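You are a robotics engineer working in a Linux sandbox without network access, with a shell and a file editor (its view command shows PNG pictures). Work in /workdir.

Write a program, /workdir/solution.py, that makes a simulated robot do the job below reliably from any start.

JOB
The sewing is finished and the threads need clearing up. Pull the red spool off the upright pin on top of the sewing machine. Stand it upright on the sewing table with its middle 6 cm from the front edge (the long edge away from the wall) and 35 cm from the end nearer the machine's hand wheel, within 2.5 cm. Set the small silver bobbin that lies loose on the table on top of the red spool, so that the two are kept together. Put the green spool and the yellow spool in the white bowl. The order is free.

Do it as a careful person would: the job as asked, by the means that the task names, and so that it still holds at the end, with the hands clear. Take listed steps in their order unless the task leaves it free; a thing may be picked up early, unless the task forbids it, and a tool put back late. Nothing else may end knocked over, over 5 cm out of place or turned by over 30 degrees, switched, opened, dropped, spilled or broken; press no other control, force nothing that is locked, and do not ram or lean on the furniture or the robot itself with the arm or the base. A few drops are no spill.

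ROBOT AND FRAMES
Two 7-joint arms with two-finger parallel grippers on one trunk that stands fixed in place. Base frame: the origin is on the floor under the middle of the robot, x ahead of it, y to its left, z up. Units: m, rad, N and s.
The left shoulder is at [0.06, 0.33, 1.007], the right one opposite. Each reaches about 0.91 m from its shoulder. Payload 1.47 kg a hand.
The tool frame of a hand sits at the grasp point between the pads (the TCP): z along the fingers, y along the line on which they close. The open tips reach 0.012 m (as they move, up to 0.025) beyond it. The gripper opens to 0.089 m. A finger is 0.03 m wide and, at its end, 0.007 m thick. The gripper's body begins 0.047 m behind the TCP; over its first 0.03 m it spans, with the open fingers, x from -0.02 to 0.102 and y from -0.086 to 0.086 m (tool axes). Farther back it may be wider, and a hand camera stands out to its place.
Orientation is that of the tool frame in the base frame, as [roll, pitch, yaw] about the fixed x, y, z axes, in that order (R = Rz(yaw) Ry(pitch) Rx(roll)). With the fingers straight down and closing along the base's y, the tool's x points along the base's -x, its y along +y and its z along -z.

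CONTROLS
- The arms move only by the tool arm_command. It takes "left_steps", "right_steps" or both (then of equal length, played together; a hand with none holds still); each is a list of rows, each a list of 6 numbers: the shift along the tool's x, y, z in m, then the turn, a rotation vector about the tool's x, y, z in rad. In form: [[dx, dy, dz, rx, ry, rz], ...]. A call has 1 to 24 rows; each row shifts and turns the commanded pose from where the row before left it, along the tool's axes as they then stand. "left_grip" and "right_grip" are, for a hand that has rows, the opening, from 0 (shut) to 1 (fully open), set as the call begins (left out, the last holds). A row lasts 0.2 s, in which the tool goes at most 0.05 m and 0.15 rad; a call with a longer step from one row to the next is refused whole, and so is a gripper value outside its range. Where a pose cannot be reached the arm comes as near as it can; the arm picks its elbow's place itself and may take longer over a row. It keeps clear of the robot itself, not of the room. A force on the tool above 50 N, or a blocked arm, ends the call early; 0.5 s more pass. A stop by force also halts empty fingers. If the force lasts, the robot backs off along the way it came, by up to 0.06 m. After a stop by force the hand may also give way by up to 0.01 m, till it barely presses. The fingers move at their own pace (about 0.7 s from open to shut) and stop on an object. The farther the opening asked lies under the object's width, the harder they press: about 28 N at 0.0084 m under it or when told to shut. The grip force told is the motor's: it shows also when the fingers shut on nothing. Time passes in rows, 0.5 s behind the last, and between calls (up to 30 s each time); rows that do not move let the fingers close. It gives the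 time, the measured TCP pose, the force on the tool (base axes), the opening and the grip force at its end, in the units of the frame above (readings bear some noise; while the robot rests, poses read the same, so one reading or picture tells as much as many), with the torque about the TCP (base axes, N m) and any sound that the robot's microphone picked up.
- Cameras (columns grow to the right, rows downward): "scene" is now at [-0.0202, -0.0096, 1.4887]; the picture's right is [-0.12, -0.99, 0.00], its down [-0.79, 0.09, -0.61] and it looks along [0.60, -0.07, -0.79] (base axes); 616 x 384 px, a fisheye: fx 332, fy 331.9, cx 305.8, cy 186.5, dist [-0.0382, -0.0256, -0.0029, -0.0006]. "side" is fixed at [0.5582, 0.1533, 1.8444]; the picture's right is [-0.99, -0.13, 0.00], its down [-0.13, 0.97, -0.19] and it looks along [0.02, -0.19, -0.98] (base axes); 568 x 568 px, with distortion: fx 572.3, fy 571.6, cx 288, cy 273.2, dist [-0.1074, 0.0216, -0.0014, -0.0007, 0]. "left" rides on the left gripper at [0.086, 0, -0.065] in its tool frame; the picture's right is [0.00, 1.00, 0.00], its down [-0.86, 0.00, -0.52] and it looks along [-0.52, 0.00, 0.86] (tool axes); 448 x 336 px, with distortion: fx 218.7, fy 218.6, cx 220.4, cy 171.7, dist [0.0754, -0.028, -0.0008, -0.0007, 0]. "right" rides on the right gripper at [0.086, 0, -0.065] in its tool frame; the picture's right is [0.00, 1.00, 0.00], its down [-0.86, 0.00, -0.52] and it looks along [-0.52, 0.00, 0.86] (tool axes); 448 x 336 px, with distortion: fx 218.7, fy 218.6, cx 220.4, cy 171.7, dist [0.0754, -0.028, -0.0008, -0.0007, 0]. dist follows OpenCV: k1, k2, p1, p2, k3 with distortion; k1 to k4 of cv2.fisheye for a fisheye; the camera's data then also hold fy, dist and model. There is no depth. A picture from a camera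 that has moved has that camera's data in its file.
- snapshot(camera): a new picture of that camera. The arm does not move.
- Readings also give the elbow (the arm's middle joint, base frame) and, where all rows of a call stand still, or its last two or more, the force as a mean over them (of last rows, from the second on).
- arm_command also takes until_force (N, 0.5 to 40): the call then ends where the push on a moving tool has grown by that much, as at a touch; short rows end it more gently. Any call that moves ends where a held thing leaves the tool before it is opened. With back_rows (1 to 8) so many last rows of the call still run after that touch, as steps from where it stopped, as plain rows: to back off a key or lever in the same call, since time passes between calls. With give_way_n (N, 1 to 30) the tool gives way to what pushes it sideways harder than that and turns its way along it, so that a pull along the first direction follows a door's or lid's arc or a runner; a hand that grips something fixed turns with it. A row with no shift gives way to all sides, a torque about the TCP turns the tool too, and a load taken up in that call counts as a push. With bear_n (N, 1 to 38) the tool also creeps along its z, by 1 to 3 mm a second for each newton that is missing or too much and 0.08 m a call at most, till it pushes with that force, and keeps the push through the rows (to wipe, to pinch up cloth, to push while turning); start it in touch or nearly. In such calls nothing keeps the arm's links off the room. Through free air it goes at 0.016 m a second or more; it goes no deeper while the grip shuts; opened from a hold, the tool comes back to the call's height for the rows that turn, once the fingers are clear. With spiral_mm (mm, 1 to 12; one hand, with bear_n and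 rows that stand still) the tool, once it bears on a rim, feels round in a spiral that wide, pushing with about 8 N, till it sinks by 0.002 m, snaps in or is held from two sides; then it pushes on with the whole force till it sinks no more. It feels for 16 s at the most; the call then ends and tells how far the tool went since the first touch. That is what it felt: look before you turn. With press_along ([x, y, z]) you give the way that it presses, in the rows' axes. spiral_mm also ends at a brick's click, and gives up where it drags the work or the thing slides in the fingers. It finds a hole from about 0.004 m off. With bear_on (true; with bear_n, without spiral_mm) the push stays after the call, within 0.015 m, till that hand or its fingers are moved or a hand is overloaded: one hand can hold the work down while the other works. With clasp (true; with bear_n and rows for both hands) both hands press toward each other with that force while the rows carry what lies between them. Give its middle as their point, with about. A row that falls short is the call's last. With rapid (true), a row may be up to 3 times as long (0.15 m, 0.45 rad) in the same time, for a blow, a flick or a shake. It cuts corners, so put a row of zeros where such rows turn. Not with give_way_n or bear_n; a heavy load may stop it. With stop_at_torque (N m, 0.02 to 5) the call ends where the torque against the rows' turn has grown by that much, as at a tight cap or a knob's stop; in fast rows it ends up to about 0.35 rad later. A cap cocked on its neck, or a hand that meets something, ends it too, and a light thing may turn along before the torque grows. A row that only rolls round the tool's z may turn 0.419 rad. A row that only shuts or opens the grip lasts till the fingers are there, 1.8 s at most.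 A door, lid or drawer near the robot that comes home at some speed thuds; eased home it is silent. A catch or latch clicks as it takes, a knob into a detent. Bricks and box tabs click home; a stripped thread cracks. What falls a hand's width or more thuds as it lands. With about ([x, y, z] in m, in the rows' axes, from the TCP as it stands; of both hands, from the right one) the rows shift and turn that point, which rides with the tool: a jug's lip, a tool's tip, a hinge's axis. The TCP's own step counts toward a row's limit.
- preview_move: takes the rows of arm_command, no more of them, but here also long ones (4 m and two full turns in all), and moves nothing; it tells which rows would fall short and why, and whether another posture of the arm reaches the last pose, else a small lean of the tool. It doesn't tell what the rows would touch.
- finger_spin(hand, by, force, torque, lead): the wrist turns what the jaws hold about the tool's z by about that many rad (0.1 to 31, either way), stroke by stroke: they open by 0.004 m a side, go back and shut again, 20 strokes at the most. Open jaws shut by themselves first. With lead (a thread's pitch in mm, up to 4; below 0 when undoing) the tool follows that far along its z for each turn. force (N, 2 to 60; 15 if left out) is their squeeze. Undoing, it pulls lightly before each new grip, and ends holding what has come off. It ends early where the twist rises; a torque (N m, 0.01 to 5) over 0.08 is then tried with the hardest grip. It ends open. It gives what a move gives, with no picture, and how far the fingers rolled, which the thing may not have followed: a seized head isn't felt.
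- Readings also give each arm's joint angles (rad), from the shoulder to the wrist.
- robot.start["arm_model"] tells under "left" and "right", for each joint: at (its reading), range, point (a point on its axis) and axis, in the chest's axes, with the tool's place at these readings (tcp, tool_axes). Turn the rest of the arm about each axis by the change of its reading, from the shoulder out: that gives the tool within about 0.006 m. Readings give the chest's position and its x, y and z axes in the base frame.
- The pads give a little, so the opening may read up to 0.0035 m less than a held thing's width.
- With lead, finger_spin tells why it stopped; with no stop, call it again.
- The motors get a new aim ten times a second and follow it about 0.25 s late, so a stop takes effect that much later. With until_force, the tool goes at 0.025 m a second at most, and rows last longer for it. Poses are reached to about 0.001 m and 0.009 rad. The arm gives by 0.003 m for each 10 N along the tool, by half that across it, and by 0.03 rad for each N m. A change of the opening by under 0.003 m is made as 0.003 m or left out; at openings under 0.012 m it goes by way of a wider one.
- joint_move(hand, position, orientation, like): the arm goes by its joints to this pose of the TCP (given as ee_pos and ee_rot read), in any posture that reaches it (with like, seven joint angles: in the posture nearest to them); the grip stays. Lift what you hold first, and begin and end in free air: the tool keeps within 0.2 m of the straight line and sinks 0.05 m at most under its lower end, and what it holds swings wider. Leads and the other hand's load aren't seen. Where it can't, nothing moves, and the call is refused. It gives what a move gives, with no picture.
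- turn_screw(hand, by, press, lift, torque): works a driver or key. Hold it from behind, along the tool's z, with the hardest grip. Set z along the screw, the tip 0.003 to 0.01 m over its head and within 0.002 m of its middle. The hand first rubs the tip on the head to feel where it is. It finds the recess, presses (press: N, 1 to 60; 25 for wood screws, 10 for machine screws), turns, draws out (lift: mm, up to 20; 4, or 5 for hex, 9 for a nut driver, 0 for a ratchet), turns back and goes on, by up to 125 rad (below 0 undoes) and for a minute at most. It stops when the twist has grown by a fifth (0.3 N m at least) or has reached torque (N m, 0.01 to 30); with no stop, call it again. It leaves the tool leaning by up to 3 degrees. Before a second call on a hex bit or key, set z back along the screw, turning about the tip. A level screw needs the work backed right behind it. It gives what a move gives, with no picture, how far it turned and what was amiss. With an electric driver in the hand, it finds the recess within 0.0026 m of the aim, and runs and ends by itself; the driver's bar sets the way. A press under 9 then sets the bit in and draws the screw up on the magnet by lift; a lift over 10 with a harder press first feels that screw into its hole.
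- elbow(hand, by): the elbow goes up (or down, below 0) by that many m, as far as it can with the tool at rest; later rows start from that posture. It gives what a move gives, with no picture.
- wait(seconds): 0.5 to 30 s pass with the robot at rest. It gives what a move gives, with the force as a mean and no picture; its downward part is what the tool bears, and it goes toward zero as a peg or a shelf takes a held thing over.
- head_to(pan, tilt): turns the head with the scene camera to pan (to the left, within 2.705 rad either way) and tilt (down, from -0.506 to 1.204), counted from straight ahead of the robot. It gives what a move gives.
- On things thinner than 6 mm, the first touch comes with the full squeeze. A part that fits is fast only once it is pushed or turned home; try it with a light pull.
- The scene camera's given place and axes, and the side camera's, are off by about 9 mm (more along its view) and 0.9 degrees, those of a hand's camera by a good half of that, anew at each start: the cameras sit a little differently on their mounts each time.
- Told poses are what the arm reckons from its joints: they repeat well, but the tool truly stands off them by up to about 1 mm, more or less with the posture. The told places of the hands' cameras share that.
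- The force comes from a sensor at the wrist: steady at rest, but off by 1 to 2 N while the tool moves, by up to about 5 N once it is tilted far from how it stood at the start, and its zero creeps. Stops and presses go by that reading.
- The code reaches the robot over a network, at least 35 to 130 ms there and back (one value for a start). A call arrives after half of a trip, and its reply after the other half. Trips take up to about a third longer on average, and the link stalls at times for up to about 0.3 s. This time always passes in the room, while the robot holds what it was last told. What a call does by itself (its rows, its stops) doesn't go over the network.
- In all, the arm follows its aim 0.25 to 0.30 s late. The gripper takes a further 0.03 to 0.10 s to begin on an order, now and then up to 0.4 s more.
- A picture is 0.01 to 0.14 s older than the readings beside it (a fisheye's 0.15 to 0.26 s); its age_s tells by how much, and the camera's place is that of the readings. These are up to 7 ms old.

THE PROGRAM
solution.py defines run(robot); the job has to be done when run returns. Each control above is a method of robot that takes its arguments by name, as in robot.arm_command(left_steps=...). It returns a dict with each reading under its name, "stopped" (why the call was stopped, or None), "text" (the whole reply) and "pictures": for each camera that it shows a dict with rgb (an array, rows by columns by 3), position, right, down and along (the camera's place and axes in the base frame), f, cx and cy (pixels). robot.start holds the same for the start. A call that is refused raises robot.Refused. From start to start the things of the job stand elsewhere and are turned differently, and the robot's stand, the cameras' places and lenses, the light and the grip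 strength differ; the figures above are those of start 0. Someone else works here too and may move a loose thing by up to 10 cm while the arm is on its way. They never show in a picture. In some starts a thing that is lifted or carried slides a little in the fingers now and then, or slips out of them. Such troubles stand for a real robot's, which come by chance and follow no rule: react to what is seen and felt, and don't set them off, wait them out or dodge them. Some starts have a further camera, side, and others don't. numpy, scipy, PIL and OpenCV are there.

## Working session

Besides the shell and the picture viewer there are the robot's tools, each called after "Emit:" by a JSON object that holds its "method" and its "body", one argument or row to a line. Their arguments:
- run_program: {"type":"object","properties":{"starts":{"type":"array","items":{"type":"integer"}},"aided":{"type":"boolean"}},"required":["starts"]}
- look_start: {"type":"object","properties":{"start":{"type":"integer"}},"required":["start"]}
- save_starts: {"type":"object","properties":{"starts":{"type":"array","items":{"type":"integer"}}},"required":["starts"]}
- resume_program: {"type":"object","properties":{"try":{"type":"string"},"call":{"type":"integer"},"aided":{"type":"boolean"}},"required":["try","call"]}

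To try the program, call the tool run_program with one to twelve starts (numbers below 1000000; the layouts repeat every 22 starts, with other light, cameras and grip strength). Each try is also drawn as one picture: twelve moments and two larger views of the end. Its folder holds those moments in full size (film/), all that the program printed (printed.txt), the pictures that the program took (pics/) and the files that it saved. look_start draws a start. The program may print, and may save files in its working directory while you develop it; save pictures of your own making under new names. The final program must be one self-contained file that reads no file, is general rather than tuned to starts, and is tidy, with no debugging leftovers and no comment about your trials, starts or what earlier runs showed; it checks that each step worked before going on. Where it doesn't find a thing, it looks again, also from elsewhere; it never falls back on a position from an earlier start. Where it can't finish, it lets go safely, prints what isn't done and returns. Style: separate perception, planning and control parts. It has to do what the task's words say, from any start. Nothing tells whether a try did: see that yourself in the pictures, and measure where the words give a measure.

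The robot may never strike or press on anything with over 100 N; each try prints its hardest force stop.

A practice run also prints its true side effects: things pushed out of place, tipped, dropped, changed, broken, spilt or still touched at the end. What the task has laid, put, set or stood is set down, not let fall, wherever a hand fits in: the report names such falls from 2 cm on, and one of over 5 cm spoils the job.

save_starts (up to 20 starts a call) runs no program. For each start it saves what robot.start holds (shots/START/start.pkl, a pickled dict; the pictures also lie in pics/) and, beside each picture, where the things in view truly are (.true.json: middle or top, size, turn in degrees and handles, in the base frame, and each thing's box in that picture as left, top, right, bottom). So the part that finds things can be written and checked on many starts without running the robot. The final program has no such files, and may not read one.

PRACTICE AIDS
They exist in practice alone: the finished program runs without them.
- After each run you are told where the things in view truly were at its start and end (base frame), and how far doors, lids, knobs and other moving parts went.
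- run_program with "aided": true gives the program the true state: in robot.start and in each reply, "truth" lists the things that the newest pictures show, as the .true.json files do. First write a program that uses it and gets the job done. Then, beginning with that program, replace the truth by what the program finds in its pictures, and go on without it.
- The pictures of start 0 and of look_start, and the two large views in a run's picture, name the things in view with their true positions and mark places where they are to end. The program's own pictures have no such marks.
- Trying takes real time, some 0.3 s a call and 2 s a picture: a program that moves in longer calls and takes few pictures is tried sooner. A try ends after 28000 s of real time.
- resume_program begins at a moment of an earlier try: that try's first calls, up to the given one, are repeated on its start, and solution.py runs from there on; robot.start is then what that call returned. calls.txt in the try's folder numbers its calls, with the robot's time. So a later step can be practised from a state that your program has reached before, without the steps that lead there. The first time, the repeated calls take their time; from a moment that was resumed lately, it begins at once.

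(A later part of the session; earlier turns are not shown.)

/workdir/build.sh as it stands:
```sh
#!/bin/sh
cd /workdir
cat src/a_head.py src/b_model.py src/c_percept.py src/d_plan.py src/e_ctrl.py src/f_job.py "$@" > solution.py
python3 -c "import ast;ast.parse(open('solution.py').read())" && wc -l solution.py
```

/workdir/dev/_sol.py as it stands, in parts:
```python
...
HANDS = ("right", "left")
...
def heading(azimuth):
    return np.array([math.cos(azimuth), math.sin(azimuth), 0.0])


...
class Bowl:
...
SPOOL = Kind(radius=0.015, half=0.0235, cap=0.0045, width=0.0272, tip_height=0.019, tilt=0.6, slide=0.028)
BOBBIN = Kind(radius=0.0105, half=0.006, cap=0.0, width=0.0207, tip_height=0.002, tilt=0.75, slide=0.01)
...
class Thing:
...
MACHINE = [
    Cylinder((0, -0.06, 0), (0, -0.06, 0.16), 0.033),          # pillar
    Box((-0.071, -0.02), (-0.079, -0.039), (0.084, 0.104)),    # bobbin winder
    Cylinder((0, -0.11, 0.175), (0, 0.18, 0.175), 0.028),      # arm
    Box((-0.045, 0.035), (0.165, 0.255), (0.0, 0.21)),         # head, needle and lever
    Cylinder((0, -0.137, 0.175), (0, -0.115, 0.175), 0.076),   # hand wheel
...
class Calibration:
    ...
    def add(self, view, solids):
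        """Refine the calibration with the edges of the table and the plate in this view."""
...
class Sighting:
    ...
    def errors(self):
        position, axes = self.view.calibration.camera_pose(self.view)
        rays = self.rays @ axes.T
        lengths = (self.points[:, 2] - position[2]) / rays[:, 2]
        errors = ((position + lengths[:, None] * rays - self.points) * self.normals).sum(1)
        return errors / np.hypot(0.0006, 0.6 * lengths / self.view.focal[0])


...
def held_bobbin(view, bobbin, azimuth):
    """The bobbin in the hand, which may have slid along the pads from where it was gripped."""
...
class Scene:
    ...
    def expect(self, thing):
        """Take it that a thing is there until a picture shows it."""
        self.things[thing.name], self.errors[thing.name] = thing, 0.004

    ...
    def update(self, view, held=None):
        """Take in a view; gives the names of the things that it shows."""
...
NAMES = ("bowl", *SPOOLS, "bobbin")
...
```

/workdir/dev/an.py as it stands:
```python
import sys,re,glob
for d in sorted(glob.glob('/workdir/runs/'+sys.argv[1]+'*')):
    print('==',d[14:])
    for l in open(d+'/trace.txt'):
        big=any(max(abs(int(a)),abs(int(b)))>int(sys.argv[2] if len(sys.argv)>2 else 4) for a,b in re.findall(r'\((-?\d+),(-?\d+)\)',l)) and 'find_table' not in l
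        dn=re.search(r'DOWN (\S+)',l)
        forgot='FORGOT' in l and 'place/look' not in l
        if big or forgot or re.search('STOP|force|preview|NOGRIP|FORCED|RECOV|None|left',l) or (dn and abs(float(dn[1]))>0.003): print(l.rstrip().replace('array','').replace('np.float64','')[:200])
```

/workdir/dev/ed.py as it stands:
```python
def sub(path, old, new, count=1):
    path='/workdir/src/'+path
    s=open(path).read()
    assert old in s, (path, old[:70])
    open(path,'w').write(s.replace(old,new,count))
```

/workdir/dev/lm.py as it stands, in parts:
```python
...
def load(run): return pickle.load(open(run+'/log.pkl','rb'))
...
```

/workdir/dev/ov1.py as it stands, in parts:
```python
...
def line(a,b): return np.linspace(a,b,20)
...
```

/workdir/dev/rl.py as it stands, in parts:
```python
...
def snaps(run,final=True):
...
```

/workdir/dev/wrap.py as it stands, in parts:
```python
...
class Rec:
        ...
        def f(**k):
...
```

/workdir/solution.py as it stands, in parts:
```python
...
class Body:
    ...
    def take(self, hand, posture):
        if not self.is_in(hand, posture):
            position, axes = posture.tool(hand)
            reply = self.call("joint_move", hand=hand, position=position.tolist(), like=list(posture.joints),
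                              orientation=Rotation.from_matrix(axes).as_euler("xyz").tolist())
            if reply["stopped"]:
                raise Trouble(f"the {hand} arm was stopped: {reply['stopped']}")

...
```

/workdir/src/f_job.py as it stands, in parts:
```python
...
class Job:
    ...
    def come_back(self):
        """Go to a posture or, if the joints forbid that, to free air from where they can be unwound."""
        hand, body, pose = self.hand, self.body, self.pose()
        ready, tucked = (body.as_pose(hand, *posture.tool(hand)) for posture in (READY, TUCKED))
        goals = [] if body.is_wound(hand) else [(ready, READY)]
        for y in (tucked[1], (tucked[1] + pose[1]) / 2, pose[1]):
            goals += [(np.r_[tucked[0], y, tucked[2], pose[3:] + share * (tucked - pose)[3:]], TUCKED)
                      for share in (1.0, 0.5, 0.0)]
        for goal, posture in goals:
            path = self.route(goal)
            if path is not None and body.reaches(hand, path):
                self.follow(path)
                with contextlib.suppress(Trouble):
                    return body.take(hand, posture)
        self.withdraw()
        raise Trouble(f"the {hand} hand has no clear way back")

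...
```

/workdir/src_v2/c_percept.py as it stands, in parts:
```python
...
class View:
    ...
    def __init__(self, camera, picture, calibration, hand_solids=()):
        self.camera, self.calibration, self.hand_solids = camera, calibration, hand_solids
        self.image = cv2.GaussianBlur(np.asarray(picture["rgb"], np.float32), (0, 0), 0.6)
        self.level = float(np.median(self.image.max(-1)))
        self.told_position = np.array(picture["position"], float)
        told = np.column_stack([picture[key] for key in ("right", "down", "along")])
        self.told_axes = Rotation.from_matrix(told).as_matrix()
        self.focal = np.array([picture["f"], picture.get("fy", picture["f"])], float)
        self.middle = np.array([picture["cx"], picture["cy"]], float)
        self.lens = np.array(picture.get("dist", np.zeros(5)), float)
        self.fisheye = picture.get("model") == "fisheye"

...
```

```bash
cd /workdir/dev; sed -n 20,40p rl.py; cat > fuzz.py <<'E'
from rl import *
import traceback,warnings,time
from collections import Counter
warnings.simplefilter('error')
rng=np.random.default_rng(int(sys.argv[1])); errs=Counter(); n=0; t0=time.time()
runs=[d.split('/')[-1] for d in sorted(glob.glob('/workdir/runs/01[378]*'))]; rng.shuffle(runs)
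def rnd(name):
    xy=np.array([rng.uniform(-0.26,0.26),rng.uniform(-0.39,0.6)])
    if name=='bowl': return Bowl(xy)
    k=BOBBIN if name=='bobbin' else SPOOL
    if rng.random()<0.5: return Thing(name,np.r_[xy,k.half+rng.choice([0,0,0.047])])
    return Thing(name,np.r_[xy,k.radius],heading(rng.uniform(0,6.3)))
for run in runs:
    for item in snaps(run):
        if rng.random()<0.6: continue
        v=[x for x in item if isinstance(x,View)][0]; sc=[x for x in item if isinstance(x,Scene)][0]
        for name in NAMES:
            r=rng.random()
            if r<0.25: sc.things.pop(name,None)
            elif r<0.55: sc.expect(rnd(name))
            elif name in sc.things: sc.errors[name]=0.004
        m=rng.random()
        if m<0.08: v.image=v.image*0; v.level=0.0+float(np.median(v.image.max(-1)))
        elif m<0.16: v.image=v.image*0+255; v.level=255.
        elif m<0.3: v.image=v.image[...,rng.permutation(3)].copy()
        elif m<0.5: v.calibration.table=v.calibration.table+rng.normal(0,1,4)*(0.1,0.1,0.01,0.2)
        n+=1
        try:
            sc.update(v, rnd('green') if rng.random()<0.2 else None)
            for t in sc.things.values(): assert np.isfinite(t.centre).all()
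            if v.camera in HANDS: held_bobbin(v,rnd('bobbin'),0.3)
            if rng.random()<0.15: v.calibration.add(v,MACHINE); assert np.isfinite(v.calibration.table).all()
        except Exception as e:
            tb=[f for f in traceback.extract_tb(e.__traceback__) if '_sol' in f.filename or 'fuzz' in f.filename][-1]; errs[(tb.name,tb.line[:80],repr(e)[:70],'black' if m<0.08 else 'white' if m<0.16 else '')]+=1
    if time.time()-t0>240: break
print(n,'views'); [print(c,k) for k,c in errs.most_common()]
E
(python3 fuzz.py 1 > /tmp/f1.txt 2>&1 &); sleep 2; python3 fuzz.py 2 > /tmp/f2.txt 2>&1; sleep 15; cat /tmp/f1.txt /tmp/f2.txt
```

```text
        sc=Scene()
        for m,(c,a) in st['things'].items(): sc.expect(Bowl(c) if m=='bowl' else Thing(m,c,a))
        held=st['held'] and k['camera'] in HANDS and Thing(*st['held']).from_tool(b.pose(k['camera'])) or None
        T=[(t['name'],b.to_table(t['centre']),t.get('tilt')) for t in o.get('truth',[]) if t['name'] in('bobbin','thread spool','batter bowl')]
        yield dict(i=i,t=o.get('time',last['time']),tag=tag,view=v,scene=sc,held=held,truth=T,body=b,rgb=o['pictures'][k['camera']]['rgb'])
def mont(ims,cols=3,out='/workdir/dev/m.png',scale=1):
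    ims=[np.asarray(i).astype(np.uint8) for i in ims]
    if scale!=1: ims=[cv2.resize(i,None,fx=scale,fy=scale,interpolation=cv2.INTER_CUBIC) for i in ims]
    h=max(i.shape[0] for i in ims); w=max(i.shape[1] for i in ims); rows=-(-len(ims)//cols)
    M=np.zeros((rows*h,cols*w,3),np.uint8)
    for k,i in enumerate(ims): M[k//cols*h:k//cols*h+i.shape[0],k%cols*w:k%cols*w+i.shape[1]]=i
    Image.fromarray(M).save(out)
def at(run,t): return min(snaps(run),key=lambda s:abs(s['t']-t))
def crop(s,p,r=30,k=5):
    c=s['view'].project(np.array(p))[0].round().astype(int); im=np.pad(np.asarray(s['rgb']),((r,r),(r,r),(0,0)))
    c=np.clip(c,0,np.array(s['rgb'].shape[1::-1])-1)
    return cv2.resize(im[c[1]:c[1]+2*r,c[0]:c[0]+2*r],None,fx=k,fy=k,interpolation=cv2.INTER_CUBIC)
Exception ignored in: <_io.FileIO name='/workdir/runs/013_start1011/log.pkl' mode='rb' closefd=True>
Traceback (most recent call last):
  File "/workdir/dev/rl.py", line 12, in snaps
    L=pickle.load(open(f'/workdir/runs/{run}/log.pkl','rb')); fk=Fake(L[0][3])
ResourceWarning: unclosed file <_io.BufferedReader name='/workdir/runs/013_start1011/log.pkl'>
Traceback (most recent call last):
  File "/workdir/dev/fuzz.py", line 16, in <module>
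    v=[x for x in item if isinstance(x,View)][0]; sc=[x for x in item if isinstance(x,Scene)][0]
      ~~~~~~~~~~~~~~~~~~~~~~~~~~~~~~~~~~~~~~~^^^
IndexError: list index out of range
Exception ignored in: <_io.FileIO name='/workdir/runs/017_start1029/log.pkl' mode='rb' closefd=True>
Traceback (most recent call last):
  File "/workdir/dev/rl.py", line 12, in snaps
    L=pickle.load(open(f'/workdir/runs/{run}/log.pkl','rb')); fk=Fake(L[0][3])
ResourceWarning: unclosed file <_io.BufferedReader name='/workdir/runs/017_start1029/log.pkl'>
Traceback (most recent call last):
  File "/workdir/dev/fuzz.py", line 16, in <module>
    v=[x for x in item if isinstance(x,View)][0]; sc=[x for x in item if isinstance(x,Scene)][0]
      ~~~~~~~~~~~~~~~~~~~~~~~~~~~~~~~~~~~~~~~^^^
IndexError: list index out of range
```

```bash
cd /workdir/dev; sed -i "s/v=\[x for x in item if isinstance(x,View)\]\[0\]; sc=.*/v,sc=item['view'],item['scene']/; s/warnings.simplefilter('error')/warnings.simplefilter('error',RuntimeWarning)/" fuzz.py; (python3 fuzz.py 1 > /tmp/f1.txt 2>&1 &); sleep 2; python3 fuzz.py 2 > /tmp/f2.txt 2>&1; sleep 15; cat /tmp/f1.txt /tmp/f2.txt
```

```text
392 views
34 ('find_bowl', 'pale = ramp(warmth(patch.colour), 0.45, 0.3) * ramp(patch.colour.min(-1) / view.', "RuntimeWarning('invalid value encountered in divide')", 'black')
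419 views
41 ('find_bowl', 'pale = ramp(warmth(patch.colour), 0.45, 0.3) * ramp(patch.colour.min(-1) / view.', "RuntimeWarning('invalid value encountered in divide')", 'black')
```

```bash
cd /workdir; python3 - <<'E'
import sys; sys.path.insert(0,'dev')
from ed import sub
sub('c_percept.py','self.level = float(np.median(self.image.max(-1)))','self.level = max(float(np.median(self.image.max(-1))), 1.0)')
E
grep -n "self.level =" src/c_percept.py; grep -n "travel_room\|haste\|suppress" src/*.py; ./build.sh dev/wrap.py
```

```text
124:        self.level = max(float(np.median(self.image.max(-1))), 1.0)
src/d_plan.py:94:    def travel_room(self, poses, opening, held):
src/d_plan.py:250:        rooms = self.travel_room(nodes, opening, held)
src/d_plan.py:284:        return in_reach and (self.travel_room(poses, opening, held) >= needed).all()
src/f_job.py:87:                with contextlib.suppress(Trouble):
src/f_job.py:234:    def choose_placement(self, spots, tried, haste):
src/f_job.py:235:        """The best placement from where the hand is; the more haste, the more one at hand is worth."""
src/f_job.py:242:            return place.cost + 0.2 * change[3] ** 2 + 3 * near_tried - haste * at_hand
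src/f_job.py:259:        for haste in range(9):
src/f_job.py:260:            place = self.choose_placement(spots(), tried, haste)
1924 solution.py
```

Emit:
{"method": "run_program", "body": {
  "starts": [1035,1037,1022,1042,1043,1044,1045,1050],
  "aided": true
}}

```text
start 1035: the program ran to its end; ended at 239 s after 209 calls; force stops 0; side effects: none; picture: runs/019_start1035/film.png
truly, at the start (base frame, m): thread spool middle [0.765, 0.01, 0.991], turned 0.0 degrees; sewing table middle [0.765, 0.12, 0.378], turned -90.0 degrees; bobbin middle [0.576, -0.149, 0.766], turned -169.0 degrees; thread spool middle [0.646, -0.176, 0.783], turned -118.0 degrees; batter bowl middle [0.584, 0.24, 0.794], turned 96.0 degrees; thread spool middle [0.769, -0.303, 0.783], turned -22.0 degrees
truly, at the end (base frame, m): thread spool middle [0.584, -0.009, 0.783], turned 5.0 degrees; sewing table middle [0.765, 0.12, 0.378], turned -90.0 degrees; bobbin middle [0.583, -0.01, 0.813], turned -157.0 degrees; thread spool middle [0.591, 0.25, 0.802], turned -93.0 degrees; batter bowl middle [0.579, 0.237, 0.794], turned 96.0 degrees; thread spool middle [0.568, 0.225, 0.793], turned 51.0 degrees; top do key middle [0.684, 0.665, 0.915], slid to -0.0 (shut 0.0, open 0.007); cloth patch middle [0.668, 0.478, 0.761], its own corners [[0.587, 0.559, 0.761], [0.588, 0.401, 0.761], [0.745, 0.399, 0.763], [0.744, 0.557, 0.761]], 100% lying open; high si key middle [0.684, 0.69, 0.915], slid to -0.0 (shut 0.0, open 0.007)
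truly, parts that move: top do key slides from 0 (shut) to 7 (open) mm: -0 at the start, -0 to -0 on the way, -0 at the end; high si key slides from 0 (shut) to 7 (open) mm: -0 at the start, -0 to -0 on the way, -0 at the end; high la key slides from 0 (shut) to 7 (open) mm: -0 at the start, -0 to -0 on the way, -0 at the end; sewing machine wheel turns from 0 (shut) to 360 (open) degrees: 0 at the start, 0 to 0 on the way, 0 at the end; upper right sewing drawer slides from 0 (shut) to 281 (open) mm: 0 at the start, 0 to 0 on the way, 0 at the end; bottom right notions cabinet drawer slides from 0 (shut) to 125 (open) mm: 0 at the start, 0 to 0 on the way, 0 at the end; third right notions cabinet drawer slides from 0 (shut) to 125 (open) mm: 0 at the start, 0 to 0 on the way, 0 at the end; bottom third notions cabinet drawer slides from 0 (shut) to 125 (open) mm: 0 at the start, 0 to 0 on the way, 0 at the end
Starting over: the load slipped out of the right hand.
Done.

start 1037: the program ran to its end; ended at 203 s after 185 calls; force stops 0; side effects: none; picture: runs/019_start1037/film.png
truly, at the start (base frame, m): thread spool middle [0.765, 0.06, 0.991], turned 0.0 degrees; sewing table middle [0.765, 0.17, 0.378], turned -90.0 degrees; bobbin middle [0.662, 0.062, 0.766], turned 78.0 degrees; thread spool middle [0.706, -0.221, 0.783], turned 37.0 degrees; batter bowl middle [0.607, 0.248, 0.794], turned 88.0 degrees; thread spool middle [0.692, -0.127, 0.783], turned -23.0 degrees
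truly, at the end (base frame, m): thread spool middle [0.585, 0.039, 0.783], turned 8.0 degrees; sewing table middle [0.765, 0.17, 0.378], turned -90.0 degrees; bobbin middle [0.584, 0.039, 0.813], turned 90.0 degrees; thread spool middle [0.597, 0.235, 0.802], turned 59.0 degrees; batter bowl middle [0.607, 0.248, 0.794], turned 88.0 degrees; thread spool middle [0.62, 0.261, 0.802], turned 4.0 degrees; cloth patch middle [0.668, 0.528, 0.761], its own corners [[0.587, 0.609, 0.761], [0.588, 0.451, 0.761], [0.745, 0.449, 0.763], [0.744, 0.607, 0.761]], 100% lying open; top do key middle [0.684, 0.715, 0.915], slid to -0.0 (shut 0.0, open 0.007)
truly, parts that move: top do key slides from 0 (shut) to 7 (open) mm: -0 at the start, -0 to -0 on the way, -0 at the end; sewing machine wheel turns from 0 (shut) to 360 (open) degrees: 0 at the start, 0 to 0 on the way, 0 at the end; upper right sewing drawer slides from 0 (shut) to 281 (open) mm: 0 at the start, 0 to 0 on the way, 0 at the end; bottom right notions cabinet drawer slides from 0 (shut) to 125 (open) mm: 0 at the start, 0 to 0 on the way, 0 at the end; third right notions cabinet drawer slides from 0 (shut) to 125 (open) mm: 0 at the start, 0 to 0 on the way, 0 at the end; bottom third notions cabinet drawer slides from 0 (shut) to 125 (open) mm: 0 at the start, 0 to 0 on the way, 0 at the end; lower right sewing drawer slides from 0 (shut) to 281 (open) mm: 0 at the start, 0 to 0 on the way, 0 at the end; presser foot lever slides from 0 (shut) to 20 (open) mm: 0 at the start, 0 to 0 on the way, 0 at the end
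Done.

start 1022: the program ran to its end; ended at 236 s after 209 calls; force stops 0; side effects: none; picture: runs/019_start1022/film.png
truly, at the start (base frame, m): thread spool middle [0.765, 0.06, 0.991], turned 0.0 degrees; sewing table middle [0.765, 0.17, 0.378], turned -90.0 degrees; bobbin middle [0.632, -0.028, 0.766], turned -80.0 degrees; thread spool middle [0.698, -0.117, 0.783], turned 1.0 degrees; batter bowl middle [0.611, 0.175, 0.794], turned 155.0 degrees; thread spool middle [0.788, -0.269, 0.783], turned -140.0 degrees
truly, at the end (base frame, m): thread spool middle [0.584, 0.04, 0.783], turned 6.0 degrees; sewing table middle [0.765, 0.17, 0.378], turned -90.0 degrees; bobbin middle [0.586, 0.04, 0.813], turned -96.0 degrees; thread spool middle [0.624, 0.186, 0.802], turned 20.0 degrees; batter bowl middle [0.611, 0.175, 0.794], turned 155.0 degrees; thread spool middle [0.601, 0.163, 0.802], turned -108.0 degrees; cloth patch middle [0.668, 0.528, 0.761], its own corners [[0.587, 0.609, 0.761], [0.588, 0.451, 0.761], [0.745, 0.449, 0.763], [0.744, 0.607, 0.761]], 100% lying open; top do key middle [0.684, 0.715, 0.915], slid to -0.0 (shut 0.0, open 0.007)
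truly, parts that move: top do key slides from 0 (shut) to 7 (open) mm: -0 at the start, -0 to -0 on the way, -0 at the end; high si key slides from 0 (shut) to 7 (open) mm: -0 at the start, -0 to -0 on the way, -0 at the end; sewing machine wheel turns from 0 (shut) to 360 (open) degrees: 0 at the start, 0 to 0 on the way, -0 at the end; upper right sewing drawer slides from 0 (shut) to 281 (open) mm: 0 at the start, 0 to 0 on the way, 0 at the end; bottom right notions cabinet drawer slides from 0 (shut) to 125 (open) mm: 0 at the start, 0 to 0 on the way, 0 at the end; third right notions cabinet drawer slides from 0 (shut) to 125 (open) mm: 0 at the start, 0 to 0 on the way, 0 at the end; bottom third notions cabinet drawer slides from 0 (shut) to 125 (open) mm: 0 at the start, 0 to 0 on the way, 0 at the end; lower right sewing drawer slides from 0 (shut) to 281 (open) mm: 0 at the start, 0 to 0 on the way, 0 at the end
Starting over: the load slipped out of the right hand.
Done.

start 1042: the program ran to its end; ended at 250 s after 238 calls; force stops 0; side effects: none; picture: runs/019_start1042/film.png
truly, at the start (base frame, m): thread spool middle [0.815, 0.11, 0.991], turned 0.0 degrees; sewing table middle [0.815, 0.22, 0.378], turned -90.0 degrees; bobbin middle [0.586, -0.187, 0.766], turned 115.0 degrees; thread spool middle [0.789, -0.161, 0.783], turned -37.0 degrees; batter bowl middle [0.631, 0.216, 0.794], turned 176.0 degrees; thread spool middle [0.819, -0.062, 0.783], turned 4.0 degrees
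truly, at the end (base frame, m): thread spool middle [0.636, 0.091, 0.783], turned 13.0 degrees; sewing table middle [0.815, 0.22, 0.378], turned -90.0 degrees; bobbin middle [0.635, 0.09, 0.813], turned 135.0 degrees; thread spool middle [0.645, 0.228, 0.804], turned -2.0 degrees; batter bowl middle [0.631, 0.216, 0.794], turned 176.0 degrees; thread spool middle [0.618, 0.204, 0.805], turned 27.0 degrees
truly, parts that move: sewing machine wheel turns from 0 (shut) to 360 (open) degrees: 0 at the start, 0 to 0 on the way, 0 at the end; upper right sewing drawer slides from 0 (shut) to 281 (open) mm: 0 at the start, 0 to 0 on the way, 0 at the end; bottom right notions cabinet drawer slides from 0 (shut) to 125 (open) mm: 0 at the start, 0 to 0 on the way, 0 at the end; third right notions cabinet drawer slides from 0 (shut) to 125 (open) mm: 0 at the start, 0 to 0 on the way, 0 at the end; bottom third notions cabinet drawer slides from 0 (shut) to 125 (open) mm: 0 at the start, 0 to 0 on the way, 0 at the end; lower right sewing drawer slides from 0 (shut) to 281 (open) mm: 0 at the start, 0 to 0 on the way, 0 at the end; presser foot lever slides from 0 (shut) to 20 (open) mm: 0 at the start, 0 to 0 on the way, 0 at the end; needle bar slides from 0 (shut) to 21 (open) mm: 0 at the start, 0 to 0 on the way, 0 at the end
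Starting over: the load slipped out of the right hand.
Done.

start 1043: the program ran to its end; ended at 254 s after 223 calls; force stops 0; side effects: none; picture: runs/019_start1043/film.png
truly, at the start (base frame, m): thread spool middle [0.765, 0.11, 0.991], turned 0.0 degrees; sewing table middle [0.765, 0.22, 0.378], turned -90.0 degrees; bobbin middle [0.626, -0.069, 0.766], turned 60.0 degrees; thread spool middle [0.555, -0.201, 0.783], turned -95.0 degrees; batter bowl middle [0.615, 0.239, 0.794], turned 78.0 degrees; thread spool middle [0.716, -0.124, 0.783], turned 28.0 degrees
truly, at the end (base frame, m): thread spool middle [0.586, 0.09, 0.783], turned 8.0 degrees; sewing table middle [0.765, 0.22, 0.378], turned -90.0 degrees; bobbin middle [0.586, 0.09, 0.813], turned 71.0 degrees; thread spool middle [0.629, 0.227, 0.805], turned -95.0 degrees; batter bowl middle [0.615, 0.239, 0.794], turned 78.0 degrees; thread spool middle [0.6, 0.251, 0.805], turned 10.0 degrees; needle bar middle [0.765, 0.32, 0.826], slid to 0.0 (shut 0.0, open 0.021); cloth patch middle [0.668, 0.578, 0.761], its own corners [[0.587, 0.659, 0.761], [0.588, 0.501, 0.761], [0.745, 0.499, 0.763], [0.744, 0.657, 0.761]], 100% lying open; presser foot lever middle [0.782, 0.328, 0.822], slid to 0.0 (shut 0.0, open 0.02)
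truly, parts that move: presser foot lever slides from 0 (shut) to 20 (open) mm: 0 at the start, 0 to 0 on the way, 0 at the end; sewing machine wheel turns from 0 (shut) to 360 (open) degrees: 0 at the start, 0 to 0 on the way, 0 at the end; upper right sewing drawer slides from 0 (shut) to 281 (open) mm: 0 at the start, 0 to 0 on the way, 0 at the end; bottom right notions cabinet drawer slides from 0 (shut) to 125 (open) mm: 0 at the start, 0 to 0 on the way, 0 at the end; third right notions cabinet drawer slides from 0 (shut) to 125 (open) mm: 0 at the start, 0 to 0 on the way, 0 at the end; bottom third notions cabinet drawer slides from 0 (shut) to 125 (open) mm: 0 at the start, 0 to 0 on the way, 0 at the end; lower right sewing drawer slides from 0 (shut) to 281 (open) mm: 0 at the start, 0 to 0 on the way, 0 at the end; needle bar slides from 0 (shut) to 21 (open) mm: 0 at the start, 0 to 0 on the way, 0 at the end
Done.

start 1044: the program ran to its end; ended at 205 s after 192 calls; force stops 0; side effects: none; picture: runs/019_start1044/film.png
truly, at the start (base frame, m): thread spool middle [0.765, 0.06, 0.991], turned 0.0 degrees; sewing table middle [0.765, 0.17, 0.378], turned -90.0 degrees; bobbin middle [0.632, -0.028, 0.766], turned -80.0 degrees; thread spool middle [0.698, -0.117, 0.783], turned 1.0 degrees; batter bowl middle [0.611, 0.175, 0.794], turned 155.0 degrees; thread spool middle [0.788, -0.269, 0.783], turned -140.0 degrees
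truly, at the end (base frame, m): thread spool middle [0.585, 0.04, 0.783], turned 8.0 degrees; sewing table middle [0.765, 0.17, 0.378], turned -90.0 degrees; bobbin middle [0.585, 0.04, 0.813], turned -73.0 degrees; thread spool middle [0.629, 0.17, 0.805], turned 32.0 degrees; batter bowl middle [0.611, 0.175, 0.794], turned 155.0 degrees; thread spool middle [0.594, 0.175, 0.803], turned -146.0 degrees; cloth patch middle [0.668, 0.528, 0.761], its own corners [[0.587, 0.609, 0.761], [0.588, 0.451, 0.761], [0.745, 0.449, 0.763], [0.744, 0.607, 0.761]], 100% lying open; top do key middle [0.684, 0.715, 0.915], slid to -0.0 (shut 0.0, open 0.007); high si key middle [0.684, 0.74, 0.915], slid to -0.0 (shut 0.0, open 0.007)
truly, parts that move: top do key slides from 0 (shut) to 7 (open) mm: -0 at the start, -0 to -0 on the way, -0 at the end; high si key slides from 0 (shut) to 7 (open) mm: -0 at the start, -0 to -0 on the way, -0 at the end; sewing machine wheel turns from 0 (shut) to 360 (open) degrees: 0 at the start, 0 to 0 on the way, 0 at the end; upper right sewing drawer slides from 0 (shut) to 281 (open) mm: 0 at the start, 0 to 0 on the way, 0 at the end; bottom right notions cabinet drawer slides from 0 (shut) to 125 (open) mm: 0 at the start, 0 to 0 on the way, 0 at the end; third right notions cabinet drawer slides from 0 (shut) to 125 (open) mm: 0 at the start, 0 to 0 on the way, 0 at the end; bottom third notions cabinet drawer slides from 0 (shut) to 125 (open) mm: 0 at the start, 0 to 0 on the way, 0 at the end; lower right sewing drawer slides from 0 (shut) to 281 (open) mm: 0 at the start, 0 to 0 on the way, 0 at the end
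Done.

start 1045: the program ran to its end; ended at 235 s after 201 calls; force stops 0; side effects: none; picture: runs/019_start1045/film.png
truly, at the start (base frame, m): thread spool middle [0.765, 0.06, 0.991], turned 0.0 degrees; sewing table middle [0.765, 0.17, 0.378], turned -90.0 degrees; bobbin middle [0.706, -0.255, 0.766], turned 4.0 degrees; thread spool middle [0.618, 0.107, 0.783], turned 21.0 degrees; batter bowl middle [0.595, 0.283, 0.794], turned 16.0 degrees; thread spool middle [0.74, -0.172, 0.783], turned -1.0 degrees
truly, at the end (base frame, m): thread spool middle [0.586, 0.039, 0.783], turned 6.0 degrees; sewing table middle [0.765, 0.17, 0.378], turned -90.0 degrees; bobbin middle [0.586, 0.038, 0.813], turned 32.0 degrees; thread spool middle [0.628, 0.281, 0.806], turned 42.0 degrees; batter bowl middle [0.595, 0.283, 0.794], turned 16.0 degrees; thread spool middle [0.594, 0.299, 0.796], turned -26.0 degrees; cloth patch middle [0.668, 0.528, 0.761], its own corners [[0.587, 0.609, 0.761], [0.588, 0.451, 0.761], [0.745, 0.449, 0.763], [0.744, 0.607, 0.761]], 100% lying open; needle bar middle [0.765, 0.27, 0.826], slid to 0.0 (shut 0.0, open 0.021)
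truly, parts that move: top do key slides from 0 (shut) to 7 (open) mm: -0 at the start, -0 to -0 on the way, -0 at the end; high si key slides from 0 (shut) to 7 (open) mm: -0 at the start, -0 to -0 on the way, -0 at the end; sewing machine wheel turns from 0 (shut) to 360 (open) degrees: 0 at the start, 0 to 0 on the way, 0 at the end; upper right sewing drawer slides from 0 (shut) to 281 (open) mm: 0 at the start, 0 to 0 on the way, 0 at the end; bottom right notions cabinet drawer slides from 0 (shut) to 125 (open) mm: 0 at the start, 0 to 0 on the way, 0 at the end; third right notions cabinet drawer slides from 0 (shut) to 125 (open) mm: 0 at the start, 0 to 0 on the way, 0 at the end; bottom third notions cabinet drawer slides from 0 (shut) to 125 (open) mm: 0 at the start, 0 to 0 on the way, 0 at the end; lower right sewing drawer slides from 0 (shut) to 281 (open) mm: 0 at the start, 0 to 0 on the way, 0 at the end
Done.

start 1050: the program ran to its end; ended at 308 s after 255 calls; force stops 0; side effects: none; picture: runs/019_start1050/film.png
truly, at the start (base frame, m): thread spool middle [0.765, 0.01, 0.991], turned 0.0 degrees; sewing table middle [0.765, 0.12, 0.378], turned -90.0 degrees; bobbin middle [0.629, -0.035, 0.766], turned -168.0 degrees; thread spool middle [0.745, -0.141, 0.783], turned -82.0 degrees; batter bowl middle [0.618, 0.289, 0.794], turned 77.0 degrees; thread spool middle [0.792, -0.332, 0.783], turned 162.0 degrees
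truly, at the end (base frame, m): thread spool middle [0.586, -0.01, 0.783], turned 6.0 degrees; sewing table middle [0.765, 0.12, 0.378], turned -90.0 degrees; bobbin middle [0.585, -0.009, 0.813], turned -167.0 degrees; thread spool middle [0.636, 0.287, 0.802], turned -90.0 degrees; batter bowl middle [0.618, 0.289, 0.794], turned 77.0 degrees; thread spool middle [0.602, 0.284, 0.802], turned 180.0 degrees; cloth patch middle [0.668, 0.478, 0.761], its own corners [[0.587, 0.559, 0.761], [0.588, 0.401, 0.761], [0.745, 0.399, 0.763], [0.744, 0.557, 0.761]], 100% lying open
truly, parts that move: top do key slides from 0 (shut) to 7 (open) mm: -0 at the start, -0 to -0 on the way, -0 at the end; high si key slides from 0 (shut) to 7 (open) mm: -0 at the start, -0 to -0 on the way, -0 at the end; high la key slides from 0 (shut) to 7 (open) mm: -0 at the start, -0 to -0 on the way, -0 at the end; high sol key slides from 0 (shut) to 7 (open) mm: -0 at the start, -0 to -0 on the way, -0 at the end; sewing machine wheel turns from 0 (shut) to 360 (open) degrees: 0 at the start, 0 to 0 on the way, 0 at the end; upper right sewing drawer slides from 0 (shut) to 281 (open) mm: 0 at the start, 0 to 0 on the way, 0 at the end; bottom right notions cabinet drawer slides from 0 (shut) to 125 (open) mm: 0 at the start, 0 to 0 on the way, 0 at the end; third right notions cabinet drawer slides from 0 (shut) to 125 (open) mm: 0 at the start, 0 to 0 on the way, 0 at the end
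Starting over: the right arm cannot reach that far.
Done.
```

```bash
cd /workdir; python3 dev/an.py 019 6 | grep -v "^ *[0-9.]* left " | cut -c1-170 | head -70; f(){ sed -e 's/array//g; s/np.float64//g' runs/$1/trace.txt | awk -v a=$2 -v b=$3 '$1>=a && $1<=b' | cut -c1-190; echo; }; f 019_start1035 45 160
```

```text
== 019_start1022
 181.2    STOP place/go/follow stopped in row 5 (right hand): the held thing left the tool; the commanded pose is now the measured one
 189.7 RECOVERED
== 019_start1035
  68.8 DOWN 0.0031
  96.3    STOP place/go/follow stopped in row 10 (right hand): the held thing left the tool; the commanded pose is now the measured one
 102.8 RECOVERED
 148.6 DOWN -0.0267
 151.2 right place/release/check_on/look bow(-7,-2) gre[-0.173  0.238  0.042](0,4) yel[-0.195  0.214  0.033][-0.742  0.671  0.   ](-1,3) cpu 0.3
 158.4 scene overview bow(-7,-2) gre(0,4) yel(-1,3) red(2,0) cpu 0.2
 191.7 scene overview bow(-7,-2) gre(0,4) yel(-1,3) red(0,4) cpu 0.2
 228.8 scene overview bow(-7,-2) gre(0,4) yel(-1,3) red(0,4) cpu 0.2
 232.7 right inspect/search/look bow(-7,-2) red[-0.184 -0.023  0.024](4,5) bob(1,5) cpu 0.4
 237.0 scene inspect/overview bow(-7,-2) gre(0,4) yel(-1,3) red(4,5) cpu 0.2
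== 019_start1037
  65.6 DOWN 0.0047
 144.5 DOWN 0.0055
== 019_start1042
  66.3 DOWN 0.0097
 137.7 GRASP red ('left', ([-0.008,  0.002,  0.251]), ([-6., 64.]), (2.75)) cpu 2.6
 188.7    STOP place/go/follow stopped in row 1 (right hand): the held thing left the tool; the commanded pose is now the measured one
 196.6 RECOVERED
== 019_start1043
  73.3 GRASP green ('left', ([-0.216, -0.306,  0.047]), ([-37.,  48.]), (1.12)) cpu 9.6
 101.9 DOWN 0.0212
 114.9 GRASP yellow ('left', ([-0.058, -0.231,  0.045]), ([-25.,  56.]), (1.24)) cpu 5.4
 155.8    preview overview/park/come_back left hand would fall short: row 5 (row 5: joint 6 at its end (1 is at the shoulder); short by 0.021 m and 0.087 rad; another pos
== 019_start1044
  77.9 DOWN 0.0196
 157.6 DOWN 0.0044
== 019_start1045
  70.4 GRASP green ('left', ([-0.154,  0.049,  0.047]), ([-22.,  48.]), (1.08)) cpu 10.3
 144.6 DOWN 0.0152
== 019_start1050
  56.9    preview place/go/follow right hand would fall short: row 2, 3 (row 2: the arm is stretched; short by 0.005 m and 0.0 rad; another posture of the arm reaches the
  78.2 RECOVERED
 109.6 GRASP green ('left', ([-0.183,  0.15 ,  0.047]), ([ 2., 48.]), (1.21)) cpu 8.4
 248.5 GRASP bobbin ('left', ([-0.14 , -0.043,  0.031]), ([-33.,  32.]), (2.39)) cpu 0.8
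  47.8 right pick/check_on/look gre(1,4) cpu 0.2
  50.1 PLACE [-0.178  0.237  0.066] [48. 48.] 1.46 held [-0.012  0.     0.022] cpu 0.2
  50.1   route [([-0.16 ,  0.07 ,  0.064]), ([-0.16 ,  0.14 ,  0.153]), ([-0.205,  0.207,  0.153])] cpu 0.3
  57.8 right place/look bow[-0.18   0.228  0.   ](-1,3) green:FORGOT cpu 0.2
  57.8 PLACE [-0.173  0.236  0.066] [47. 48.] 1.56 held [-0.012  0.     0.022] cpu 0.3
  60.0 right place/check_on/look  cpu 0.1
  68.8 DOWN 0.0031
  71.5 right place/release/check_on/look bow(-1,3) gre[-0.167  0.242  0.042](0,3) cpu 0.2
  78.7 scene overview bow(-1,3) gre(0,3) yel(1,2) red(1,1) cpu 0.2
  78.7 GRASP yellow ('right', ([ 0.   , -0.313,  0.048]), ([ 2., 32.]), (0.05)) cpu 3.2
  86.2 right pick/check_on/look yel(1,3) cpu 0.1
  90.5 right pick/check_on/look yel(2,4) cpu 0.1
  93.0 PLACE [-0.194  0.213  0.067] [47. 32.] 2.71 held [-0.01   0.     0.022] cpu 0.2
  93.0   route [([-0.16 , -0.21 ,  0.065]), ([-0.12 ,  0.07 ,  0.065]), ([-0.16 ,  0.14 ,  0.154]), ([-0.221,  0.184,  0.154])] cpu 0.5
  96.3    STOP place/go/follow stopped in row 10 (right hand): the held thing left the tool; the commanded pose is now the measured one
 100.2 right recover/look yel[-0.122 -0.214  0.014][ 0.671 -0.742  0.   ](4,-1) cpu 0.2
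 102.8 scene recover/overview bow(-1,3) gre(0,3) yel(4,-1) red(2,0) cpu 0.2
 102.8 RECOVERED
 102.8 GRASP yellow ('right', ([-0.125, -0.217,  0.035]), ([42., 40.]), (1.64)) cpu 14.0
 121.1 right pick/check_on/look yel[-0.118 -0.217  0.014][-0.671  0.742  0.   ](0,3) bob(2,2) cpu 0.1
 125.2 right pick/check_on/look yel(0,4) bob(2,2) cpu 0.1
 128.2 PLACE [-0.193  0.214  0.081] [47. 43.] 9.64 held [-0.011  0.     0.018] cpu 0.1
 128.2   route [([-0.16 ,  0.   ,  0.053]), ([-0.2  ,  0.14 ,  0.142]), ([-0.22 ,  0.184,  0.142])] cpu 0.1
 135.4 right place/look bow(-1,2) gre(0,3) yellow:FORGOT cpu 0.2
 135.4 PLACE [-0.193  0.214  0.081] [47. 43.] 9.76 held [-0.011  0.     0.018] cpu 0.1
 137.6 right place/check_on/look bow(-2,1) gre(0,3) cpu 0.2
 148.6 DOWN -0.0267
 151.2 right place/release/check_on/look bow(-7,-2) gre[-0.173  0.238  0.042](0,4) yel[-0.195  0.214  0.033][-0.742  0.671  0.   ](-1,3) cpu 0.3
 158.4 scene overview bow(-7,-2) gre(0,4) yel(-1,3) red(2,0) cpu 0.2
 158.4 GRASP red ('right', ([-0.009, -0.002,  0.253]), ([26., 56.]), (1.73)) cpu 0.5
```

```bash
cd /workdir/dev; python3 - <<'E'
import pickle,glob,numpy as np
np.set_printoptions(precision=4,suppress=True)
for f in sorted(glob.glob('/workdir/runs/01[789]*/log.pkl')):
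    L=pickle.load(open(f,'rb')); last=None
    for n,tag,k,o in L:
        for t in o.get('truth') or []:
            if t['name']=='batter bowl' and n=='snapshot':
                c=np.array(t['centre'])
                if last is not None and np.linalg.norm(c-last[0])>0.0012: print(f[14:27],last[1],last[2],'->',tt,tag,c-last[0])
                last=(c,tt,tag)
        tt=o.get('time',None) or globals().get('tt')
E
```

```text
017_start1028 177.6 place/check_on/look -> 187.8 place/release/check_on/look [-0.001 -0.001  0.   ]
018_start1035 47.0 pick/check_on/look -> 57.7 place/look [-0.013  0.052  0.   ]
019_start1035 137.6 place/check_on/look -> 151.2 place/release/check_on/look [-0.005 -0.003  0.   ]
```

```bash
cd /workdir; python3 - <<'E'
import sys; sys.path.insert(0,'dev')
from ed import sub
sub('f_job.py','''                    return body.take(hand, posture)
''','''                    body.take(hand, posture)
                    return
''')
E
./build.sh; python3 - <<'E'
import ast,re,builtins
from collections import Counter
s=open('/workdir/solution.py').read(); t=ast.parse(s)
uses=Counter()
for n in ast.walk(t):
    if isinstance(n,ast.Name) and isinstance(n.ctx,ast.Load): uses[n.id]+=1
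    if isinstance(n,ast.Attribute) and isinstance(n.ctx,ast.Load): uses[n.attr]+=1
defs=set()
for n in ast.walk(t):
    if isinstance(n,(ast.FunctionDef,ast.ClassDef)): defs.add(n.name)
    if isinstance(n,(ast.Import,ast.ImportFrom)): defs|={(a.asname or a.name) for a in n.names}
    if isinstance(n,ast.Name) and isinstance(n.ctx,ast.Store): defs.add(n.id)
    if isinstance(n,ast.Attribute) and isinstance(n.ctx,ast.Store): defs.add(n.attr)
    if isinstance(n,ast.arg): defs.add(n.arg)
    if isinstance(n,ast.ExceptHandler) and n.name: defs.add(n.name)
print('unused',[d for d in defs if not uses[d]])
print('undefined',{n.id for n in ast.walk(t) if isinstance(n,ast.Name) and n.id not in defs and not hasattr(builtins,n.id)})
for f in ast.walk(t):
    if isinstance(f,ast.FunctionDef):
        st={n.id for n in ast.walk(f) if isinstance(n,ast.Name) and isinstance(n.ctx,ast.Store)}|{a.arg for a in f.args.args}
        ld={n.id for n in ast.walk(f) if isinstance(n,ast.Name) and isinstance(n.ctx,ast.Load)}
        if st-ld-{'_','self'}: print('unused local',f.name,st-ld-{'_','self'})
print('long',[(i+1,len(l)) for i,l in enumerate(s.splitlines()) if len(l)>120])
print(re.findall(r'.*(?:open\(|truth|pickle|import os|debug|TODO|print\().*',s))
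print('\n'.join(l.strip() for l in s.splitlines() if '#' in l and '====' not in l))
E
```

```text
1850 solution.py
unused ['_', 'run', 'least_squares', '__init__']
undefined set()
long []
['                print(f"While recovering: {trouble}.")', '                print(f"Starting over: {trouble}.")', '        print(f"Stopping: {trouble}.")', '    print("Not done: " + "; ".join(left) + "." if left else "Done.")']
# Models
half: float        # half its length
cap: float         # how far a cap stands out at its top
width: float       # between the jaws when held
tip_height: float  # of the finger tips over its foot when it is gripped upright
tilt: float        # of the fingers that suits it best
slide: float       # how far it can slide down between the pads and still be held
axis: np.ndarray = field(default_factory=UP.copy)  # from its foot to its top
PIN_SEAT = 0.208  # height of a spool's foot on the pin
Cylinder((0, -0.06, 0), (0, -0.06, 0.16), 0.033),          # pillar
Box((-0.071, -0.02), (-0.079, -0.039), (0.084, 0.104)),    # bobbin winder
Cylinder((0, -0.11, 0.175), (0, 0.18, 0.175), 0.028),      # arm
Box((-0.045, 0.035), (0.165, 0.255), (0.0, 0.21)),         # head, needle and lever
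Cylinder((0, -0.137, 0.175), (0, -0.115, 0.175), 0.076),   # hand wheel
Cylinder((0, -0.195, 0.11), (0, -0.13, 0.11), 0.011),      # crank
Cylinder((0, 0, 0.19), (0, 0, 0.221), 0.021),              # seat of the pin
Box((0.24, 0.6), (-2, 2), (-1, 2)),                        # wall
Box((0.07, 0.3), (-0.1, 0.33), (0.34, 0.7)),               # cabinet over the machine
Box((-0.16, 0.03), (-0.6, -0.46), (0.1, 0.16)),            # nose of the ironing board
Box((-0.28, 0.2), (-1.5, -0.56), (-1, 0.16)),              # ironing board
Box((-0.3, 0.3), (0.6, 1.5), (-1, 0.22)),                  # shelf beside the table
# Perception
self.table = np.array([0.0, 0.0, USUAL_TABLE_HEIGHT, 0.0])  # x, y, z, yaw
self.mounts = np.zeros((3, 6))                              # shift and turn, camera axes
# Flange, thread and cap, each as rings of (distance from the spool's middle, radius).
# Seen aslant, a spool that lies along the line of sight looks much like a standing one.
if known is not None and view.camera in HANDS:  # from close by, pale cloth can pass for it
# Two flanges and the core, each as (from, to, radius) along the axis.
# Planning
ARM_REACH = 0.649      # from the shoulder to the wrist
LEAST_ROOM = 0.004     # between the hand and anything that it is not meant to touch
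APPROACH_PLAY = 0.019  # how much wider than a thing the jaws are on the way to it
hover: np.ndarray   # where the straight approach begins
above: np.ndarray   # where the straight descent begins
look: np.ndarray    # from where the camera sees the spot past the held thing
lean: float = 0.0          # how far from upright the thing may be as it is let go
rise: float = 0.025        # over the foot, where the descent begins
depth: float = 0.012       # under the foot, where it is given up
aside: tuple = (0.0, 0.0)  # shift of the foot: distance, and direction from the hand's azimuth
# The height of the table is known well, so the finger tips may come closer to it.
if kind is SPOOL:  # by its two ends
if held.kind is BOBBIN:  # it may lie on either face
# Each candidate is worked out further, and queued anew, only when it is the best so far.
costs[a, b] = costs[b, a] = 0  # no edge
# A bobbin that was taken by its rim is let go aslant, and topples onto its face.
# Control
TOUCH = 3.0  # N
# Both leave the head's view of the table free. A tucked arm is also out of the other arm's way.
# A stop that comes early may be the sensor's noise, so it has to come twice.
# The job
HEAD_POSES = ((0.0, 0.85), (0.0, 0.6), (0.5, 0.85), (-0.5, 0.85))  # pan and tilt
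# Views for a hand's camera, as aim, distance, azimuth and tilt. The survey shows the edges of the
# table and the plate from several sides; the search looks into the corners as well.
SPOT_TOLERANCE = 0.016   # of the red spool
STACK_TOLERANCE = 0.007  # of the bobbin on it
MOST_ATTEMPTS = 10       # on one thing
self.hand = None   # the one that is out of its tucked posture
self.held = None   # what it holds, in its tool frame
self.attempts = {name: [] for name in GOALS}  # the grasps tried on each thing
# Moving about
# Looking
# Handling
# The sequence
```

```bash
cd /workdir; sed -i '/^from scipy.optimize import least_squares$/d' src/a_head.py; ./build.sh; python3 -c "import solution; print(solution.run)"; rm -rf __pycache__; md5sum solution.py; cp solution.py dev/final_a.py
```

```text
1849 solution.py
<function run at 0x7f97138aeb60>
4378efd562a003c9eaa536ed79f87f4b  solution.py
```

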